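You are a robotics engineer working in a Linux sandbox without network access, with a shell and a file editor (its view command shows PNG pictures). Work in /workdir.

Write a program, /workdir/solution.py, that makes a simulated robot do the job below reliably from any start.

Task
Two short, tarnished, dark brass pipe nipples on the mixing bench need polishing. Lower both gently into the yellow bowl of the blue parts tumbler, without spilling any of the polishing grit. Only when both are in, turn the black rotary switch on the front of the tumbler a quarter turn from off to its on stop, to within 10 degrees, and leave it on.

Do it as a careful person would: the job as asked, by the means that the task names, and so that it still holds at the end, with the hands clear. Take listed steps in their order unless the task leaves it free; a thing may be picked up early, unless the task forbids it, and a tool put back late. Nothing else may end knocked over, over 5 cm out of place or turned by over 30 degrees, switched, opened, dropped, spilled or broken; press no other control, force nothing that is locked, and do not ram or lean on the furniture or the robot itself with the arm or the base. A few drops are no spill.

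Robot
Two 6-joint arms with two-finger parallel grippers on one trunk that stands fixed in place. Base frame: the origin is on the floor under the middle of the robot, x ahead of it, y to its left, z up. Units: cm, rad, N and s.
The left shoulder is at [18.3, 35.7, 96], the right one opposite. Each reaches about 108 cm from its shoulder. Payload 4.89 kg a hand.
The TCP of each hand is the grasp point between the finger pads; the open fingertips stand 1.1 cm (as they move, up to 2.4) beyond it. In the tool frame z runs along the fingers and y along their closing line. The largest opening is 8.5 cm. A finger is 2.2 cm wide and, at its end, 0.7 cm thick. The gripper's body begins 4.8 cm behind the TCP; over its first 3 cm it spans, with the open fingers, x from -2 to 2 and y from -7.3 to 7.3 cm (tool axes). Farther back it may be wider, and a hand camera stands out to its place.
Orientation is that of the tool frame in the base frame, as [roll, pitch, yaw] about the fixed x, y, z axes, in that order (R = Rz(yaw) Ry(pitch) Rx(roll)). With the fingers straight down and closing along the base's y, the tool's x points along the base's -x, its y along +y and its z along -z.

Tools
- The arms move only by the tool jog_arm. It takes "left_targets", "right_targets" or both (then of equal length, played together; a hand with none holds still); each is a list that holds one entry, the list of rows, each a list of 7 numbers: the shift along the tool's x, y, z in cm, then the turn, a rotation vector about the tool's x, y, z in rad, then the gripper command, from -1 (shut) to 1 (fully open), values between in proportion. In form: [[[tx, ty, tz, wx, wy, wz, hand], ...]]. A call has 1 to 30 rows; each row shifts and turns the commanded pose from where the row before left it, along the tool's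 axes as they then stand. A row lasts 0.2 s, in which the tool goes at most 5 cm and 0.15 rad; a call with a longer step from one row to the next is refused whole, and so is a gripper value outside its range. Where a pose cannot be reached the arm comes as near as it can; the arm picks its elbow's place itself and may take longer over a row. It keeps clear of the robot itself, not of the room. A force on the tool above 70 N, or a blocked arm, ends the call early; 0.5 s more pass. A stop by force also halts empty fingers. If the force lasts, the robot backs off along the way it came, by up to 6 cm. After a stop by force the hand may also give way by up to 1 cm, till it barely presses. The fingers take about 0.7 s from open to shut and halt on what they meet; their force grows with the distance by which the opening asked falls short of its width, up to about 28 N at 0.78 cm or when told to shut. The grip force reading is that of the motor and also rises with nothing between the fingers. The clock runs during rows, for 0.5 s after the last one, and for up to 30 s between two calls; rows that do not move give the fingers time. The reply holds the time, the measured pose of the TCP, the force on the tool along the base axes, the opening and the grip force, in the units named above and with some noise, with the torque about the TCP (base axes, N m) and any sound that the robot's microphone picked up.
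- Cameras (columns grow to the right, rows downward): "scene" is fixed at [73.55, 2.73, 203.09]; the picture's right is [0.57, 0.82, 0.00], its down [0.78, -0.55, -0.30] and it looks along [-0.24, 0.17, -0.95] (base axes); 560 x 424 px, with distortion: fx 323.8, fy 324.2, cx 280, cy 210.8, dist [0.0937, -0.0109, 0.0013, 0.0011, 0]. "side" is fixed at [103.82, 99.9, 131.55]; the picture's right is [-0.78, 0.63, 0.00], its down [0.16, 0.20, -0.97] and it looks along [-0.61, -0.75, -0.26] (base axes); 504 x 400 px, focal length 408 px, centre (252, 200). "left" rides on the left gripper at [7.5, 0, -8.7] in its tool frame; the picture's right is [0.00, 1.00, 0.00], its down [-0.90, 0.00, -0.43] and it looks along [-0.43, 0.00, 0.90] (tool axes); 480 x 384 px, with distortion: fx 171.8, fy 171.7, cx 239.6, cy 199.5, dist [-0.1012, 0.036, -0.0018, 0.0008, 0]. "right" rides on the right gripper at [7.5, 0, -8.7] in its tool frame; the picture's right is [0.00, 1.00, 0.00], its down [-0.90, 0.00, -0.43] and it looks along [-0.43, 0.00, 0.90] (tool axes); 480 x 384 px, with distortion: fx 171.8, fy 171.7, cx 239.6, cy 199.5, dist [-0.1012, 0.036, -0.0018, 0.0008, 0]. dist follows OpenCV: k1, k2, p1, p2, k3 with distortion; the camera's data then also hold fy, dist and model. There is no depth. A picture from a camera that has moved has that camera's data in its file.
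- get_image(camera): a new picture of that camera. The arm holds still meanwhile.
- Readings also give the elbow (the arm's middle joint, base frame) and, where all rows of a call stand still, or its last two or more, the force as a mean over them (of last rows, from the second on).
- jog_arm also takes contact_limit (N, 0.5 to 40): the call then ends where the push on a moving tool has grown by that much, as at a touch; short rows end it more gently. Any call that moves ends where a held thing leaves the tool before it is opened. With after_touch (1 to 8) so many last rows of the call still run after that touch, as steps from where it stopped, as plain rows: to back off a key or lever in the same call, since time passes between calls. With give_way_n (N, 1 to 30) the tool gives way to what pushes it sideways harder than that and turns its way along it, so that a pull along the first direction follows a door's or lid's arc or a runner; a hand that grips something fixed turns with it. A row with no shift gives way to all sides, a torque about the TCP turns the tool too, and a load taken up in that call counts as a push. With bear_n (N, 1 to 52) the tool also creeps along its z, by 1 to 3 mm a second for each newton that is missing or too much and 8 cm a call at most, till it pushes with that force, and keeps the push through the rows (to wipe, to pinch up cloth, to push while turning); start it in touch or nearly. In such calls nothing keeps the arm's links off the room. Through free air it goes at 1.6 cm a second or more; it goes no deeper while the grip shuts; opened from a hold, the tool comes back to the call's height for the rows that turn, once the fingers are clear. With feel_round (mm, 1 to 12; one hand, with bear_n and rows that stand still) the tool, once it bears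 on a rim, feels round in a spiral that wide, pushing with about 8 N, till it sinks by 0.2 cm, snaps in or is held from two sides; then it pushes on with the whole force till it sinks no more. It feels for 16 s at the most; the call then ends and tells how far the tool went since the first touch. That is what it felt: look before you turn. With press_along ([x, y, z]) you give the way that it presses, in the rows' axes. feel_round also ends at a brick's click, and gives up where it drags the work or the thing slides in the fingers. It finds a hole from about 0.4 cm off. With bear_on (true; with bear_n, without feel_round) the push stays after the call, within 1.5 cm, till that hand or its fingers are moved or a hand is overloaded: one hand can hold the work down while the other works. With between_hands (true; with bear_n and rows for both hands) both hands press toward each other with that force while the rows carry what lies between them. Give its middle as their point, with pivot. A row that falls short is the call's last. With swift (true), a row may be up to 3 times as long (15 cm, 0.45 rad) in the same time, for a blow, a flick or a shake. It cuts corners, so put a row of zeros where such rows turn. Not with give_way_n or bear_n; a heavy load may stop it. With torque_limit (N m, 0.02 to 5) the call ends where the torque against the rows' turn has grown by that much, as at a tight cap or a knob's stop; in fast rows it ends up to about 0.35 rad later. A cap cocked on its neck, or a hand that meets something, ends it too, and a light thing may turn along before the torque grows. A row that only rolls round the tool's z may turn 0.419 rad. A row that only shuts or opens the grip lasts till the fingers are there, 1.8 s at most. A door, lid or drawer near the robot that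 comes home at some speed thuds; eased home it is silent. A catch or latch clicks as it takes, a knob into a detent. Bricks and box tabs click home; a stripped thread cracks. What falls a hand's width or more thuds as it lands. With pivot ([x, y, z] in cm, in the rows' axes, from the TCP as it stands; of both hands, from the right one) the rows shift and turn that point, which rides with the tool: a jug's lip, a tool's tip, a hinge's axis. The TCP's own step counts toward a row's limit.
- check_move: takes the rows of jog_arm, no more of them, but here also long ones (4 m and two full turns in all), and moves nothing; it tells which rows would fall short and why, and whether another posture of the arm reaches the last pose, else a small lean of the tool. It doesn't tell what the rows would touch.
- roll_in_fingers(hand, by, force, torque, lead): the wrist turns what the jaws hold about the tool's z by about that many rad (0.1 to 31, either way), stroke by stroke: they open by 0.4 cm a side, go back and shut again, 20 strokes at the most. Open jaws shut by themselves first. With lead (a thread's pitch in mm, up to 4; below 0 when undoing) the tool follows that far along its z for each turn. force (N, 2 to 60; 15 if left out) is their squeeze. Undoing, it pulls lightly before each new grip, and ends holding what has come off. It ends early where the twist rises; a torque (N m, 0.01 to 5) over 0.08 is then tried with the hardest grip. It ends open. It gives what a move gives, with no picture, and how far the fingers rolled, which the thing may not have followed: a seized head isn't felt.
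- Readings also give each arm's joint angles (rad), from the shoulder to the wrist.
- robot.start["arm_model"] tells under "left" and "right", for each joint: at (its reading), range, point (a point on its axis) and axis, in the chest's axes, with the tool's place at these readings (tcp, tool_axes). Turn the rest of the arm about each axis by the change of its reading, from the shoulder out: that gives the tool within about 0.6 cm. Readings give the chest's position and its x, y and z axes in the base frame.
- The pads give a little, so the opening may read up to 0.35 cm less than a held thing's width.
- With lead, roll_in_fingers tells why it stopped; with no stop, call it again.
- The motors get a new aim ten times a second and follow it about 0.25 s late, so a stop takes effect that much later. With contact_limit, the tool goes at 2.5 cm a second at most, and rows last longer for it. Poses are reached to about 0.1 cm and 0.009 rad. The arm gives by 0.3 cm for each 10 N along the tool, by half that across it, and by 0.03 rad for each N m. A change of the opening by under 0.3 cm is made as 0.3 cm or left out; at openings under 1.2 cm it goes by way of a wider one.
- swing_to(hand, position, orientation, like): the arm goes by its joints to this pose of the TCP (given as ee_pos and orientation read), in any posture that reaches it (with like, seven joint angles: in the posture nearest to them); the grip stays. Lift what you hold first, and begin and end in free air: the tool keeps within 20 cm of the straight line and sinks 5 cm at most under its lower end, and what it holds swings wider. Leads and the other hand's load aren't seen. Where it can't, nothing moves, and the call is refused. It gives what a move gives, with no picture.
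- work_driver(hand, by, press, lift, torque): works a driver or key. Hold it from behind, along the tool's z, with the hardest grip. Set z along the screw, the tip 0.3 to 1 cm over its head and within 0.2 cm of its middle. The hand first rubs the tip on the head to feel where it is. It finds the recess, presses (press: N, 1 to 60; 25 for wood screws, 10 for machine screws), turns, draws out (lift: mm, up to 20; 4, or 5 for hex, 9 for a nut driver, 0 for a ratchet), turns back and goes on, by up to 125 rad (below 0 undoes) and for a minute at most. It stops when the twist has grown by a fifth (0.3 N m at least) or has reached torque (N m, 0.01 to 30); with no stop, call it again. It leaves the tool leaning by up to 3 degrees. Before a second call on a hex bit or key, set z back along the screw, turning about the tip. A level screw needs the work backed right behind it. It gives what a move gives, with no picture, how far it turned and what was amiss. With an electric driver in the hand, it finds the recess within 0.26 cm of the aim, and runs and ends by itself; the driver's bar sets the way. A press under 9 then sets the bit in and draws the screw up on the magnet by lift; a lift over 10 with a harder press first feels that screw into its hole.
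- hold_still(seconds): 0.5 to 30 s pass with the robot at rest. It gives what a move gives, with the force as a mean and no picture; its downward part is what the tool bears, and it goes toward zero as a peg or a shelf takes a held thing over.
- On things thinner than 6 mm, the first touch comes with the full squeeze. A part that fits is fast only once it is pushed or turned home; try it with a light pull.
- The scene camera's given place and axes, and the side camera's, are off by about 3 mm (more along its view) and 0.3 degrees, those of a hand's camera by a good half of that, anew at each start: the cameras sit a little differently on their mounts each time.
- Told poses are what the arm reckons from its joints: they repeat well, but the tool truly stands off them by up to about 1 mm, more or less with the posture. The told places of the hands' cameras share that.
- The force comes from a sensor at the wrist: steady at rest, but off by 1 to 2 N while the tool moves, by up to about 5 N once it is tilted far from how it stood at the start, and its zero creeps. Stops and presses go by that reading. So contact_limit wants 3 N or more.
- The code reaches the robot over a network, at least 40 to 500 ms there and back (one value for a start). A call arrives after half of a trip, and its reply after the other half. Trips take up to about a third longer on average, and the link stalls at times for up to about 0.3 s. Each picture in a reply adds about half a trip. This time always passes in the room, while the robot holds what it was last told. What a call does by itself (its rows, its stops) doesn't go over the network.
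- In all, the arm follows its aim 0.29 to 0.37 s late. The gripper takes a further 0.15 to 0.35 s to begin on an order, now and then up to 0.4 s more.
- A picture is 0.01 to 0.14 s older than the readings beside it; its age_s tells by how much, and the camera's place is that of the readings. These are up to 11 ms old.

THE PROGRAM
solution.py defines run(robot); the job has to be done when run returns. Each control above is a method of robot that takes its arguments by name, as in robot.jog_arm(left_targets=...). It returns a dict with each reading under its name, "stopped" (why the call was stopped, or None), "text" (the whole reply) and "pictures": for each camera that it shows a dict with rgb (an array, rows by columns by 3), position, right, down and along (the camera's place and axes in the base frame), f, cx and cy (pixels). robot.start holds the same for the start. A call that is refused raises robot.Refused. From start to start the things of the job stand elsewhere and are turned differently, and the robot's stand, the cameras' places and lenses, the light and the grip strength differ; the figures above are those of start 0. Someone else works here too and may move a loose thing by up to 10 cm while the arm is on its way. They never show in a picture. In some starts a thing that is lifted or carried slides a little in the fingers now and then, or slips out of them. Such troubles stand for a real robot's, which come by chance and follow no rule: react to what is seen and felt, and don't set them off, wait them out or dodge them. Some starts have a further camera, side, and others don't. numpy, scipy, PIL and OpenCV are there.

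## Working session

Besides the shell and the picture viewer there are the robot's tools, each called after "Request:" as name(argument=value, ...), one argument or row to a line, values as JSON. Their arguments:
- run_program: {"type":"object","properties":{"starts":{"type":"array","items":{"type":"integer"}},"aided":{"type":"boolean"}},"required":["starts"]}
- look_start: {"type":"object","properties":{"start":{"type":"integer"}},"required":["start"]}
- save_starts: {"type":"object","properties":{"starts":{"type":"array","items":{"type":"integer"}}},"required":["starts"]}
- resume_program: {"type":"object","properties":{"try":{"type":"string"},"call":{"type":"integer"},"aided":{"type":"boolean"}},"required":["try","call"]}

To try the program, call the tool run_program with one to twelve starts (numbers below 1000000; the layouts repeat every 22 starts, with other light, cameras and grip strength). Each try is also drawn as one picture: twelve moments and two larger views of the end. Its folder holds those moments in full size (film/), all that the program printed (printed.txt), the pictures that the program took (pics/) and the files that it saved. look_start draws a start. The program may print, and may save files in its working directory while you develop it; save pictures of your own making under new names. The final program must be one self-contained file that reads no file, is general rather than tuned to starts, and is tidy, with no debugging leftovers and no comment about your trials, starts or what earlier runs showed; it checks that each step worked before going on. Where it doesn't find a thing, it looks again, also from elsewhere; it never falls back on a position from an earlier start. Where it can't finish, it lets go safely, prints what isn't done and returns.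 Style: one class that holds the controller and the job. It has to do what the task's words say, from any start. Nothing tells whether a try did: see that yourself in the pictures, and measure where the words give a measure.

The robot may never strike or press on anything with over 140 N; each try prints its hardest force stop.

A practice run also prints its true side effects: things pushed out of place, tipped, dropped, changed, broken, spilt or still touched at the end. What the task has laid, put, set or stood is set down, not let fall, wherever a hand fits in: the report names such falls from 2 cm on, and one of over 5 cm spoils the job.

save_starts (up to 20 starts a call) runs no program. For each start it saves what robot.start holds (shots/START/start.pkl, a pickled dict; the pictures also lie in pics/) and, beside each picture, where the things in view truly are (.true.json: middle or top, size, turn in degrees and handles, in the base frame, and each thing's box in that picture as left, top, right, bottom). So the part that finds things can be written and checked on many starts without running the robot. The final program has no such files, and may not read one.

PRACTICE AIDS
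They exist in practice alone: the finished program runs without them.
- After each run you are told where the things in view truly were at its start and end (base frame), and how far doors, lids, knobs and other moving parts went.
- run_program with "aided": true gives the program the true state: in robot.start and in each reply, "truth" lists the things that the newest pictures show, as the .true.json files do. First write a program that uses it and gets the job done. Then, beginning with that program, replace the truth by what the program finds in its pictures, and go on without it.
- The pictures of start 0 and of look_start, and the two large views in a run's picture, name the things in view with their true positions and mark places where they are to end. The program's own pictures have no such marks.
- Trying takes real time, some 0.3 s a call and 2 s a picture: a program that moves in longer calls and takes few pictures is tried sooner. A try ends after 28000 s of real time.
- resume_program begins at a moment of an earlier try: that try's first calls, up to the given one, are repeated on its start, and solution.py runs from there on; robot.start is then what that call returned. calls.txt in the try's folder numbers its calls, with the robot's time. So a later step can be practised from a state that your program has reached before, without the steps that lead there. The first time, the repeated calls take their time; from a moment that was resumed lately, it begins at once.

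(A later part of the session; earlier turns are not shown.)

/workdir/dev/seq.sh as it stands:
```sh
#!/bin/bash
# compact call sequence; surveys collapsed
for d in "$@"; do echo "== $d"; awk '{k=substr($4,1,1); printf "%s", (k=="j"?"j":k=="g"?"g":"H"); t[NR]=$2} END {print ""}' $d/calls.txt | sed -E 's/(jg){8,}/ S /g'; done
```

Request:
run_program(
  starts=[131,132,133,134,135,136,137,138,139,140],
)

```text
start 131: the program ran to its end; ended at 423 s after 149 calls; force stops 0; side effects: none; picture: runs/041_start131/film.png
truly, at the start (base frame, cm): tarnished nipple middle [88.8, 7.2, 90.5], turned -150.0 degrees; tumbler bowl middle [76.7, -10.3, 100.6], slid to 0.0 (shut -0.4, open 0.4); tarnished nipple middle [71.3, 13.2, 90.5], turned -163.0 degrees; tumbler switch middle [64.6, -5.9, 92.0], turned to 0.0 degrees (shut 0.0, open 90.0); first aid cabinet door middle [51.1, -48.4, 138.0], turned to 0.0 degrees (shut 0.0, open 105.0)
truly, at the end (base frame, cm): tarnished nipple middle [73.3, -12.2, 100.8], turned 171.0 degrees; tumbler bowl middle [76.7, -10.2, 100.6], slid to -0.03 (shut -0.4, open 0.4); tarnished nipple middle [78.3, -9.3, 100.9], turned -153.0 degrees; tumbler switch middle [64.6, -5.9, 92.0], turned to 90.0 degrees (shut 0.0, open 90.0); old valve body middle [52.2, 7.6, 90.1], turned -115.0 degrees; first aid cabinet door middle [51.1, -48.4, 138.0], turned to 0.0 degrees (shut 0.0, open 105.0); scrap elbow middle [66.5, 18.1, 89.6], turned -135.0 degrees; scrap elbow middle [62.8, 21.8, 89.6], turned -135.0 degrees; scrap tin middle [67.0, 22.5, 91.5], turned -135.0 degrees; scrap elbow middle [71.4, 23.1, 89.6], turned -135.0 degrees; scrap elbow middle [67.7, 26.8, 89.6], turned -135.0 degrees; parts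 drawer middle [97.0, -9.1, 127.7], slid to 0.0 (shut 0.0, open 13.0); parts tumbler cord middle [97.5, -12.1, 92.8]; parts drawer middle [97.0, -9.1, 135.3], slid to 0.0 (shut 0.0, open 13.0); tare button middle [85.3, 29.2, 93.6], slid to -0.0 (shut 0.0, open 0.4); parts tumbler plug middle [104.9, -13.0, 110.0], turned -135.0 degrees
truly, parts that move: tumbler bowl slides from -4 (shut) to 4 (open) mm: 0 at the start, -0.5 to 0.4 on the way, -0.3 at the end; tumbler switch turns from 0 (shut) to 90 (open) degrees: 0 at the start, 0 to 90 on the way, 90 at the end; first aid cabinet door turns from 0 (shut) to 105 (open) degrees: 0 at the start, 0 to 0 on the way, 0 at the end; parts drawer slides from 0 (shut) to 130 (open) mm: 0 at the start, 0 to 0 on the way, 0 at the end; tare button slides from 0 (shut) to 4 (open) mm: -0 at the start, -0 to -0 on the way, -0 at the end; mixing bench drawer slides from 0 (shut) to 360 (open) mm: 0 at the start, 0 to 0 on the way, 0 at the end
Done: both nipples are in the bowl and the tumbler is on.

start 132: the program ran to its end; ended at 497 s after 179 calls; force stops 0; side effects: none; picture: runs/041_start132/film.png
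truly, at the start (base frame, cm): tarnished nipple middle [84.0, 40.3, 90.5], turned -43.0 degrees; tumbler bowl middle [76.7, -10.3, 100.6], slid to 0.0 (shut -0.4, open 0.4); tarnished nipple middle [69.9, 31.6, 90.5], turned 125.0 degrees; tumbler switch middle [64.6, -5.9, 92.0], turned to 0.0 degrees (shut 0.0, open 90.0); first aid cabinet door middle [51.1, -48.4, 138.0], turned to 0.0 degrees (shut 0.0, open 105.0); old valve body middle [46.4, 8.8, 90.1], turned -115.0 degrees
truly, at the end (base frame, cm): tarnished nipple middle [78.5, -8.5, 100.8], turned -4.0 degrees; tumbler bowl middle [76.7, -10.3, 100.6], slid to 0.04 (shut -0.4, open 0.4); tarnished nipple middle [73.4, -10.0, 100.9], turned 94.0 degrees; tumbler switch middle [64.6, -5.9, 92.0], turned to 90.0 degrees (shut 0.0, open 90.0); old valve body middle [46.4, 8.8, 90.1], turned -115.0 degrees; first aid cabinet door middle [51.1, -48.4, 138.0], turned to 0.0 degrees (shut 0.0, open 105.0); scrap elbow middle [60.7, 19.3, 89.6], turned -135.0 degrees; scrap tin middle [61.2, 23.6, 91.5], turned -135.0 degrees; scrap elbow middle [57.0, 23.0, 89.6], turned -135.0 degrees; scrap elbow middle [65.6, 24.2, 89.6], turned -135.0 degrees; scrap elbow middle [61.9, 27.9, 89.6], turned -135.0 degrees; parts drawer middle [97.0, -9.1, 127.7], slid to 0.0 (shut 0.0, open 13.0); parts tumbler cord middle [97.5, -12.1, 92.8]; parts drawer middle [97.0, -9.1, 135.3], slid to 0.0 (shut 0.0, open 13.0); tare button middle [85.3, 29.2, 93.6], slid to -0.0 (shut 0.0, open 0.4); parts tumbler plug middle [104.9, -13.0, 110.0], turned -135.0 degrees
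truly, parts that move: tumbler bowl slides from -4 (shut) to 4 (open) mm: 0 at the start, -0.5 to 0.4 on the way, 0.4 at the end; tumbler switch turns from 0 (shut) to 90 (open) degrees: 0 at the start, 0 to 90 on the way, 90 at the end; first aid cabinet door turns from 0 (shut) to 105 (open) degrees: 0 at the start, 0 to 0 on the way, 0 at the end; parts drawer slides from 0 (shut) to 130 (open) mm: 0 at the start, 0 to 0 on the way, 0 at the end; tare button slides from 0 (shut) to 4 (open) mm: -0 at the start, -0 to -0 on the way, -0 at the end; mixing bench drawer slides from 0 (shut) to 360 (open) mm: 0 at the start, 0 to 0 on the way, 0 at the end
Done: both nipples are in the bowl and the tumbler is on.

start 133: the program ran to its end; ended at 459 s after 203 calls; force stops 0; side effects: none; picture: runs/041_start133/film.png
truly, at the start (base frame, cm): tarnished nipple middle [84.6, 6.2, 90.5], turned -2.0 degrees; tumbler bowl middle [73.2, -13.8, 100.6], slid to 0.0 (shut -0.4, open 0.4); tarnished nipple middle [37.0, -4.5, 90.5], turned 53.0 degrees; tumbler switch middle [61.1, -9.4, 92.0], turned to 0.0 degrees (shut 0.0, open 90.0); first aid cabinet door middle [47.6, -51.9, 138.0], turned to 0.0 degrees (shut 0.0, open 105.0); old valve body middle [54.0, -5.9, 90.1], turned -115.0 degrees; scrap elbow middle [64.6, 8.3, 89.6], turned -135.0 degrees
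truly, at the end (base frame, cm): tarnished nipple middle [68.8, -16.3, 100.7], turned -124.0 degrees; tumbler bowl middle [73.2, -13.8, 100.6], slid to -0.0 (shut -0.4, open 0.4); tarnished nipple middle [77.4, -13.5, 100.8], turned 154.0 degrees; tumbler switch middle [61.1, -9.4, 92.0], turned to 90.0 degrees (shut 0.0, open 90.0); old valve body middle [54.0, -5.9, 90.1], turned -115.0 degrees; scrap elbow middle [68.2, 4.6, 89.6], turned -135.0 degrees; scrap elbow middle [64.6, 8.3, 89.6], turned -135.0 degrees; scrap tin middle [68.8, 9.0, 91.5], turned -135.0 degrees; first aid cabinet door middle [47.6, -51.9, 138.0], turned to 0.0 degrees (shut 0.0, open 105.0); scrap elbow middle [73.2, 9.6, 89.6], turned -135.0 degrees; scrap elbow middle [69.5, 13.3, 89.6], turned -135.0 degrees; parts drawer middle [93.5, -12.6, 127.7], slid to 0.0 (shut 0.0, open 13.0); parts tumbler cord middle [93.9, -15.7, 92.8]; parts drawer middle [93.5, -12.6, 135.3], slid to 0.0 (shut 0.0, open 13.0); tare button middle [81.8, 25.7, 93.6], slid to -0.0 (shut 0.0, open 0.4); parts tumbler plug middle [101.4, -16.6, 110.0], turned -135.0 degrees
truly, parts that move: tumbler bowl slides from -4 (shut) to 4 (open) mm: 0 at the start, -0.3 to 0.4 on the way, -0 at the end; tumbler switch turns from 0 (shut) to 90 (open) degrees: 0 at the start, 0 to 90 on the way, 90 at the end; first aid cabinet door turns from 0 (shut) to 105 (open) degrees: 0 at the start, 0 to 0 on the way, 0 at the end; parts drawer slides from 0 (shut) to 130 (open) mm: 0 at the start, 0 to 0 on the way, 0 at the end; tare button slides from 0 (shut) to 4 (open) mm: -0 at the start, -0 to -0 on the way, -0 at the end; mixing bench drawer slides from 0 (shut) to 360 (open) mm: 0 at the start, 0 to 0 on the way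, 0 at the end
Done: both nipples are in the bowl and the tumbler is on.

start 134: the program ran to its end; ended at 432 s after 178 calls; force stops 0; side effects: none; picture: runs/041_start134/film.png
truly, at the start (base frame, cm): tarnished nipple middle [85.6, -0.4, 90.5], turned -178.0 degrees; tumbler bowl middle [73.2, -13.8, 100.6], slid to 0.0 (shut -0.4, open 0.4); tarnished nipple middle [43.2, 12.9, 90.5], turned 121.0 degrees; tumbler switch middle [61.1, -9.4, 92.0], turned to 0.0 degrees (shut 0.0, open 90.0); first aid cabinet door middle [47.6, -51.9, 138.0], turned to 0.0 degrees (shut 0.0, open 105.0); scrap elbow middle [59.8, 13.1, 89.6], turned -135.0 degrees; old valve body middle [49.1, -1.1, 90.1], turned -115.0 degrees; scrap tin middle [64.0, 13.8, 91.5], turned -135.0 degrees; scrap elbow middle [63.4, 9.4, 89.6], turned -135.0 degrees; scrap elbow middle [64.7, 18.1, 89.6], turned -135.0 degrees; scrap elbow middle [68.4, 14.4, 89.6], turned -135.0 degrees
truly, at the end (base frame, cm): tarnished nipple middle [71.6, -11.2, 100.8], turned -125.0 degrees; tumbler bowl middle [73.2, -13.8, 100.6], slid to -0.04 (shut -0.4, open 0.4); tarnished nipple middle [76.4, -15.3, 100.8], turned 141.0 degrees; tumbler switch middle [61.1, -9.4, 92.0], turned to 90.0 degrees (shut 0.0, open 90.0); old valve body middle [49.1, -1.1, 90.1], turned -115.0 degrees; scrap elbow middle [63.4, 9.4, 89.6], turned -135.0 degrees; scrap elbow middle [59.8, 13.1, 89.6], turned -135.0 degrees; scrap tin middle [64.0, 13.8, 91.5], turned -135.0 degrees; first aid cabinet door middle [47.6, -51.9, 138.0], turned to 0.0 degrees (shut 0.0, open 105.0); scrap elbow middle [68.4, 14.4, 89.6], turned -135.0 degrees; scrap elbow middle [64.7, 18.1, 89.6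], turned -135.0 degrees; parts drawer middle [93.5, -12.6, 127.7], slid to 0.0 (shut 0.0, open 13.0); parts tumbler cord middle [93.9, -15.7, 92.8]; parts drawer middle [93.5, -12.6, 135.3], slid to 0.0 (shut 0.0, open 13.0); tare button middle [81.8, 25.7, 93.6], slid to -0.0 (shut 0.0, open 0.4); parts tumbler plug middle [101.4, -16.6, 110.0], turned -135.0 degrees
truly, parts that move: tumbler bowl slides from -4 (shut) to 4 (open) mm: 0 at the start, -0.5 to 0.4 on the way, -0.4 at the end; tumbler switch turns from 0 (shut) to 90 (open) degrees: 0 at the start, 0 to 90 on the way, 90 at the end; first aid cabinet door turns from 0 (shut) to 105 (open) degrees: 0 at the start, 0 to 0 on the way, 0 at the end; parts drawer slides from 0 (shut) to 130 (open) mm: 0 at the start, 0 to 0 on the way, 0 at the end; tare button slides from 0 (shut) to 4 (open) mm: -0 at the start, -0 to -0 on the way, -0 at the end; mixing bench drawer slides from 0 (shut) to 360 (open) mm: 0 at the start, 0 to 0 on the way, 0 at the end
Done: both nipples are in the bowl and the tumbler is on.

start 135: the program ran to its end; ended at 337 s after 121 calls; force stops 0; side effects: none; picture: runs/041_start135/film.png
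truly, at the start (base frame, cm): tarnished nipple middle [89.0, 12.1, 90.5], turned 149.0 degrees; tumbler bowl middle [76.7, -10.3, 100.6], slid to 0.0 (shut -0.4, open 0.4); tarnished nipple middle [61.4, 31.5, 90.5], turned 13.0 degrees; tumbler switch middle [64.6, -5.9, 92.0], turned to 0.0 degrees (shut 0.0, open 90.0); first aid cabinet door middle [51.1, -48.4, 138.0], turned to 0.0 degrees (shut 0.0, open 105.0); old valve body middle [53.2, 8.6, 90.1], turned -115.0 degrees; scrap elbow middle [63.8, 22.8, 89.6], turned -135.0 degrees; scrap tin middle [68.0, 23.5, 91.5], turned -135.0 degrees; scrap elbow middle [67.5, 19.1, 89.6], turned -135.0 degrees; scrap elbow middle [68.7, 27.8, 89.6], turned -135.0 degrees
truly, at the end (base frame, cm): tarnished nipple middle [74.2, -12.5, 100.8], turned -171.0 degrees; tumbler bowl middle [76.7, -10.2, 100.6], slid to -0.02 (shut -0.4, open 0.4); tarnished nipple middle [79.5, -9.1, 100.9], turned -27.0 degrees; tumbler switch middle [64.6, -5.9, 92.0], turned to 90.0 degrees (shut 0.0, open 90.0); old valve body middle [53.2, 8.6, 90.1], turned -115.0 degrees; first aid cabinet door middle [51.1, -48.4, 138.0], turned to 0.0 degrees (shut 0.0, open 105.0); scrap elbow middle [67.5, 19.1, 89.6], turned -135.0 degrees; scrap elbow middle [63.8, 22.8, 89.6], turned -135.0 degrees; scrap tin middle [68.0, 23.5, 91.5], turned -135.0 degrees; scrap elbow middle [72.4, 24.1, 89.6], turned -135.0 degrees; scrap elbow middle [68.7, 27.8, 89.6], turned -135.0 degrees; parts drawer middle [97.0, -9.1, 127.7], slid to 0.0 (shut 0.0, open 13.0); parts tumbler cord middle [97.5, -12.1, 92.8]; parts drawer middle [97.0, -9.1, 135.3], slid to 0.0 (shut 0.0, open 13.0); tare button middle [85.3, 29.2, 93.6], slid to -0.0 (shut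 0.0, open 0.4); parts tumbler plug middle [104.9, -13.0, 110.0], turned -135.0 degrees
truly, parts that move: tumbler bowl slides from -4 (shut) to 4 (open) mm: 0 at the start, -0.4 to 0.4 on the way, -0.2 at the end; tumbler switch turns from 0 (shut) to 90 (open) degrees: 0 at the start, 0 to 90 on the way, 90 at the end; first aid cabinet door turns from 0 (shut) to 105 (open) degrees: 0 at the start, 0 to 0 on the way, 0 at the end; parts drawer slides from 0 (shut) to 130 (open) mm: 0 at the start, 0 to 0 on the way, 0 at the end; tare button slides from 0 (shut) to 4 (open) mm: -0 at the start, -0 to -0 on the way, -0 at the end; mixing bench drawer slides from 0 (shut) to 360 (open) mm: 0 at the start, 0 to 0 on the way, 0 at the end
Done: both nipples are in the bowl and the tumbler is on.

start 136: the program ran to its end; ended at 433 s after 149 calls; force stops 0; side effects: none; picture: runs/041_start136/film.png
truly, at the start (base frame, cm): tarnished nipple middle [85.5, -0.8, 90.5], turned -103.0 degrees; tumbler bowl middle [73.2, -13.8, 100.6], slid to 0.0 (shut -0.4, open 0.4); tarnished nipple middle [54.9, -8.0, 90.5], turned -151.0 degrees; tumbler switch middle [61.1, -9.4, 92.0], turned to 0.0 degrees (shut 0.0, open 90.0); first aid cabinet door middle [47.6, -51.9, 138.0], turned to 0.0 degrees (shut 0.0, open 105.0); old valve body middle [48.6, -0.5, 90.1], turned -115.0 degrees
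truly, at the end (base frame, cm): tarnished nipple middle [67.5, -13.8, 100.7], turned 145.0 degrees; tumbler bowl middle [73.2, -13.8, 100.6], slid to 0.02 (shut -0.4, open 0.4); tarnished nipple middle [76.1, -11.9, 100.7], turned 162.0 degrees; tumbler switch middle [61.1, -9.4, 92.0], turned to 90.0 degrees (shut 0.0, open 90.0); old valve body middle [48.6, -0.5, 90.1], turned -115.0 degrees; scrap elbow middle [62.9, 10.0, 89.6], turned -135.0 degrees; scrap elbow middle [59.2, 13.7, 89.6], turned -135.0 degrees; scrap tin middle [63.4, 14.4, 91.5], turned -135.0 degrees; first aid cabinet door middle [47.6, -51.9, 138.0], turned to 0.0 degrees (shut 0.0, open 105.0); scrap elbow middle [67.8, 15.0, 89.6], turned -135.0 degrees; scrap elbow middle [64.1, 18.6, 89.6], turned -135.0 degrees; parts drawer middle [93.5, -12.6, 127.7], slid to 0.0 (shut 0.0, open 13.0); parts tumbler cord middle [93.9, -15.7, 92.8]; parts drawer middle [93.5, -12.6, 135.3], slid to 0.0 (shut 0.0, open 13.0); tare button middle [81.8, 25.7, 93.6], slid to -0.0 (shut 0.0, open 0.4); parts tumbler plug middle [101.4, -16.6, 110.0], turned -135.0 degrees
truly, parts that move: tumbler bowl slides from -4 (shut) to 4 (open) mm: 0 at the start, -0.4 to 0.3 on the way, 0.2 at the end; tumbler switch turns from 0 (shut) to 90 (open) degrees: 0 at the start, 0 to 90 on the way, 90 at the end; first aid cabinet door turns from 0 (shut) to 105 (open) degrees: 0 at the start, 0 to 0 on the way, 0 at the end; parts drawer slides from 0 (shut) to 130 (open) mm: 0 at the start, 0 to 0 on the way, 0 at the end; tare button slides from 0 (shut) to 4 (open) mm: -0 at the start, -0 to -0 on the way, -0 at the end; mixing bench drawer slides from 0 (shut) to 360 (open) mm: 0 at the start, 0 to 0 on the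 way, 0 at the end
Done: both nipples are in the bowl and the tumbler is on.

start 137: the program ran to its end; ended at 348 s after 121 calls; force stops 0; side effects: none; picture: runs/041_start137/film.png
truly, at the start (base frame, cm): tarnished nipple middle [81.3, 2.3, 90.5], turned -10.0 degrees; tumbler bowl middle [73.2, -20.9, 100.6], slid to 0.0 (shut -0.4, open 0.4); tarnished nipple middle [64.3, -7.4, 90.5], turned 3.0 degrees; tumbler switch middle [61.1, -16.5, 92.0], turned to 0.0 degrees (shut 0.0, open 90.0); first aid cabinet door middle [47.6, -59.0, 138.0], turned to 0.0 degrees (shut 0.0, open 105.0); old valve body middle [48.5, -3.1, 90.1], turned -115.0 degrees
truly, at the end (base frame, cm): tarnished nipple middle [71.7, -16.3, 100.8], turned -45.0 degrees; tumbler bowl middle [73.2, -20.9, 100.6], slid to 0.03 (shut -0.4, open 0.4); tarnished nipple middle [75.2, -22.4, 100.7], turned -50.0 degrees; tumbler switch middle [61.1, -16.5, 92.0], turned to 90.0 degrees (shut 0.0, open 90.0); old valve body middle [48.5, -3.1, 90.1], turned -115.0 degrees; scrap elbow middle [62.8, 7.4, 89.6], turned -135.0 degrees; scrap elbow middle [59.1, 11.1, 89.6], turned -135.0 degrees; scrap tin middle [63.4, 11.7, 91.5], turned -135.0 degrees; scrap elbow middle [67.7, 12.3, 89.6], turned -135.0 degrees; first aid cabinet door middle [47.6, -59.0, 138.0], turned to 0.0 degrees (shut 0.0, open 105.0); scrap elbow middle [64.1, 16.0, 89.6], turned -135.0 degrees; parts drawer middle [93.5, -19.7, 127.7], slid to 0.0 (shut 0.0, open 13.0); parts tumbler cord middle [93.9, -22.7, 92.8]; parts drawer middle [93.5, -19.7, 135.3], slid to 0.0 (shut 0.0, open 13.0); tare button middle [81.8, 18.6, 93.6], slid to -0.0 (shut 0.0, open 0.4); parts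 tumbler plug middle [101.4, -23.6, 110.0], turned -135.0 degrees
truly, parts that move: tumbler bowl slides from -4 (shut) to 4 (open) mm: 0 at the start, -0.4 to 0.4 on the way, 0.3 at the end; tumbler switch turns from 0 (shut) to 90 (open) degrees: 0 at the start, 0 to 90 on the way, 90 at the end; first aid cabinet door turns from 0 (shut) to 105 (open) degrees: 0 at the start, 0 to 0 on the way, 0 at the end; parts drawer slides from 0 (shut) to 130 (open) mm: 0 at the start, 0 to 0 on the way, 0 at the end; tare button slides from 0 (shut) to 4 (open) mm: -0 at the start, -0 to -0 on the way, -0 at the end; mixing bench drawer slides from 0 (shut) to 360 (open) mm: 0 at the start, 0 to 0 on the way, 0 at the end
Done: both nipples are in the bowl and the tumbler is on.

start 138: the program ran to its end; ended at 354 s after 121 calls; force stops 0; side effects: none; picture: runs/041_start138/film.png
truly, at the start (base frame, cm): tarnished nipple middle [78.1, -3.4, 90.5], turned 126.0 degrees; tumbler bowl middle [73.2, -20.9, 100.6], slid to 0.0 (shut -0.4, open 0.4); tarnished nipple middle [53.5, 6.4, 90.5], turned -61.0 degrees; tumbler switch middle [61.1, -16.5, 92.0], turned to 0.0 degrees (shut 0.0, open 90.0); first aid cabinet door middle [47.6, -59.0, 138.0], turned to 0.0 degrees (shut 0.0, open 105.0)
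truly, at the end (base frame, cm): tarnished nipple middle [68.5, -21.8, 100.9], turned 139.0 degrees; tumbler bowl middle [73.2, -20.8, 100.6], slid to -0.04 (shut -0.4, open 0.4); tarnished nipple middle [76.5, -22.1, 100.8], turned -54.0 degrees; tumbler switch middle [61.1, -16.5, 92.0], turned to 90.0 degrees (shut 0.0, open 90.0); old valve body middle [50.8, -9.8, 90.1], turned -115.0 degrees; scrap elbow middle [65.1, 0.7, 89.6], turned -135.0 degrees; scrap elbow middle [61.4, 4.4, 89.6], turned -135.0 degrees; scrap tin middle [65.7, 5.0, 91.5], turned -135.0 degrees; scrap elbow middle [70.1, 5.6, 89.6], turned -135.0 degrees; scrap elbow middle [66.4, 9.3, 89.6], turned -135.0 degrees; first aid cabinet door middle [47.6, -59.0, 138.0], turned to 0.0 degrees (shut 0.0, open 105.0); parts drawer middle [93.5, -19.7, 127.7], slid to 0.0 (shut 0.0, open 13.0); parts tumbler cord middle [93.9, -22.7, 92.8]; parts drawer middle [93.5, -19.7, 135.3], slid to 0.0 (shut 0.0, open 13.0); tare button middle [81.8, 18.6, 93.6], slid to -0.0 (shut 0.0, open 0.4)
truly, parts that move: tumbler bowl slides from -4 (shut) to 4 (open) mm: 0 at the start, -0.4 to 0.4 on the way, -0.4 at the end; tumbler switch turns from 0 (shut) to 90 (open) degrees: 0 at the start, 0 to 90 on the way, 90 at the end; first aid cabinet door turns from 0 (shut) to 105 (open) degrees: 0 at the start, 0 to 0 on the way, 0 at the end; parts drawer slides from 0 (shut) to 130 (open) mm: 0 at the start, 0 to 0 on the way, 0 at the end; tare button slides from 0 (shut) to 4 (open) mm: -0 at the start, -0 to -0 on the way, -0 at the end; mixing bench drawer slides from 0 (shut) to 360 (open) mm: 0 at the start, 0 to 0 on the way, 0 at the end
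Done: both nipples are in the bowl and the tumbler is on.

start 139: the program ran to its end; ended at 391 s after 149 calls; force stops 0; side effects: none; picture: runs/041_start139/film.png
truly, at the start (base frame, cm): tarnished nipple middle [72.2, 12.2, 90.5], turned -85.0 degrees; tumbler bowl middle [69.6, -10.3, 100.6], slid to 0.0 (shut -0.4, open 0.4); tarnished nipple middle [52.7, -5.5, 90.5], turned 14.0 degrees; tumbler switch middle [57.5, -5.9, 92.0], turned to 0.0 degrees (shut 0.0, open 90.0); first aid cabinet door middle [44.1, -48.4, 138.0], turned to 0.0 degrees (shut 0.0, open 105.0); scrap elbow middle [49.9, 15.9, 89.6], turned -135.0 degrees; scrap tin middle [54.1, 16.6, 91.5], turned -135.0 degrees; scrap elbow middle [54.8, 20.9, 89.6], turned -135.0 degrees; scrap elbow middle [53.5, 12.3, 89.6], turned -135.0 degrees; scrap elbow middle [58.5, 17.2, 89.6], turned -135.0 degrees; old valve body middle [39.2, 1.8, 90.1], turned -115.0 degrees
truly, at the end (base frame, cm): tarnished nipple middle [68.1, -12.0, 100.9], turned 51.0 degrees; tumbler bowl middle [69.7, -10.2, 100.6], slid to -0.03 (shut -0.4, open 0.4); tarnished nipple middle [72.1, -10.1, 100.7], turned 28.0 degrees; tumbler switch middle [57.5, -5.9, 92.0], turned to 90.0 degrees (shut 0.0, open 90.0); first aid cabinet door middle [44.1, -48.4, 138.0], turned to 0.0 degrees (shut 0.0, open 105.0); old valve body middle [39.2, 1.8, 90.1], turned -115.0 degrees; scrap elbow middle [53.5, 12.3, 89.6], turned -135.0 degrees; scrap tin middle [54.1, 16.6, 91.5], turned -135.0 degrees; scrap elbow middle [49.9, 15.9, 89.6], turned -135.0 degrees; scrap elbow middle [58.5, 17.2, 89.6], turned -135.0 degrees; scrap elbow middle [54.8, 20.9, 89.6], turned -135.0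 degrees; parts drawer middle [89.9, -9.1, 127.7], slid to 0.0 (shut 0.0, open 13.0); parts tumbler cord middle [90.4, -12.1, 92.8]; parts drawer middle [89.9, -9.1, 135.3], slid to 0.0 (shut 0.0, open 13.0); parts tumbler plug middle [97.9, -13.0, 110.0], turned -135.0 degrees
truly, parts that move: tumbler bowl slides from -4 (shut) to 4 (open) mm: 0 at the start, -0.5 to 0.4 on the way, -0.3 at the end; tumbler switch turns from 0 (shut) to 90 (open) degrees: 0 at the start, 0 to 90 on the way, 90 at the end; first aid cabinet door turns from 0 (shut) to 105 (open) degrees: 0 at the start, 0 to 0 on the way, 0 at the end; parts drawer slides from 0 (shut) to 130 (open) mm: 0 at the start, 0 to 0 on the way, 0 at the end; tare button slides from 0 (shut) to 4 (open) mm: -0 at the start, -0 to -0 on the way, -0 at the end; mixing bench drawer slides from 0 (shut) to 360 (open) mm: 0 at the start, 0 to 0 on the way, 0 at the end
Done: both nipples are in the bowl and the tumbler is on.

start 140: the program ran to its end; ended at 391 s after 149 calls; force stops 0; side effects: dull fitting does not stay where it was left; picture: runs/041_start140/film.png
truly, at the start (base frame, cm): tarnished nipple middle [91.7, 9.4, 90.5], turned -110.0 degrees; tumbler bowl middle [80.3, -13.8, 100.6], slid to 0.0 (shut -0.4, open 0.4); tarnished nipple middle [51.8, 10.9, 90.5], turned 110.0 degrees; tumbler switch middle [68.1, -9.4, 92.0], turned to 0.0 degrees (shut 0.0, open 90.0); first aid cabinet door middle [54.7, -51.9, 138.0], turned to 0.0 degrees (shut 0.0, open 105.0)
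truly, at the end (base frame, cm): tarnished nipple middle [76.5, -15.6, 100.9], turned 144.0 degrees; tumbler bowl middle [80.3, -13.8, 100.6], slid to -0.02 (shut -0.4, open 0.4); tarnished nipple middle [83.2, -12.5, 100.8], turned 162.0 degrees; tumbler switch middle [68.1, -9.4, 92.0], turned to 90.0 degrees (shut 0.0, open 90.0); old valve body middle [57.9, -2.8, 90.1], turned -115.0 degrees; scrap elbow middle [72.2, 7.7, 89.6], turned -135.0 degrees; scrap elbow middle [68.5, 11.4, 89.6], turned -135.0 degrees; scrap tin middle [72.8, 12.1, 91.5], turned -135.0 degrees; scrap elbow middle [77.1, 12.7, 89.6], turned -135.0 degrees; scrap elbow middle [73.5, 16.4, 89.6], turned -135.0 degrees; first aid cabinet door middle [54.7, -51.9, 138.0], turned to 0.0 degrees (shut 0.0, open 105.0); parts drawer middle [100.5, -12.6, 127.7], slid to 0.0 (shut 0.0, open 13.0); parts tumbler cord middle [101.0, -15.7, 92.8]; parts drawer middle [100.5, -12.6, 135.3], slid to 0.0 (shut 0.0, open 13.0); tare button middle [88.9, 25.7, 93.6], slid to -0.0 (shut 0.0, open 0.4); parts tumbler plug middle [108.5, -16.6, 110.0], turned -135.0 degrees
truly, parts that move: tumbler bowl slides from -4 (shut) to 4 (open) mm: 0 at the start, -0.4 to 0.4 on the way, -0.2 at the end; tumbler switch turns from 0 (shut) to 90 (open) degrees: 0 at the start, 0 to 90 on the way, 90 at the end; first aid cabinet door turns from 0 (shut) to 105 (open) degrees: 0 at the start, 0 to 0 on the way, 0 at the end; parts drawer slides from 0 (shut) to 130 (open) mm: 0 at the start, 0 to 0 on the way, 0 at the end; tare button slides from 0 (shut) to 4 (open) mm: -0 at the start, -0 to -0 on the way, -0 at the end; mixing bench drawer slides from 0 (shut) to 360 (open) mm: 0 at the start, 0 to 0 on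 the way, 0 at the end
Done: both nipples are in the bowl and the tumbler is on.
```

```bash
cd /workdir; cmp solution.py dev/job_v40.py && echo same; wc -l solution.py; bash dev/seq.sh runs/041_start* | paste - -; ls runs/041_start140
```

```text
same
823 solution.py
== runs/041_start131	 S jjHjHjjjHjjjH S jjHjHj S jjHjHjjjHjjjH S jjgjjjjjjjgjjjjjjjgHHHHjgHj
== runs/041_start132	 S jjHjHHj S jjHjHjjjHjjjH S jjHjHHj S jjHjHjjjHjjjH S jjgjjjjjjjgjjjjjjjgHHHHjgHj
== runs/041_start133	 S jjHjHjjjHjjjH S Hj S jjHjHHj S jjHjHHj S jjHjHjjjHjjjH S jjgjjjjjjjgjjjjjjjgHHHHjgHj
== runs/041_start134	 S jjHjHjjjHjjjH S jjHjHH S jjHjHHj S jjHjHjjjHjjjH S jjgjjjjjjjgjjjjjjjgHHHHjgHj
== runs/041_start135	 S jjHjHjjjHjjjH S jjHjHjjjHjjjH S jjgjjjjjjjgjjjjjjjgHHHHjgHj
== runs/041_start136	 S jjHjHjjjHjjjH S jjHjHj S jjHjHjjjHjjjH S jjgjjjjjjjgjjjjjjjgHHHHjgHj
== runs/041_start137	 S jjHjHjjjHjjjH S jjHjHjjjHjjjH S jjgjjjjjjjgjjjjjjjgHHHHjgHj
== runs/041_start138	 S jjHjHjjjHjjjH S jjHjHjjjHjjjH S jjgjjjjjjjgjjjjjjjgHHHHjgHj
== runs/041_start139	 S jjHjHj S jjHjHjjjHjjjH S jjHjHjjjHjjjH S jjgjjjjjjjgjjjjjjjgHHHHjgHj
== runs/041_start140	 S jjHjHj S jjHjHjjjHjjjH S jjHjHjjjHjjjH S jjgjjjjjjjgjjjjjjjgHHHHjgHj
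calls.txt
film
film.png
pics
printed.txt
solution.py
```

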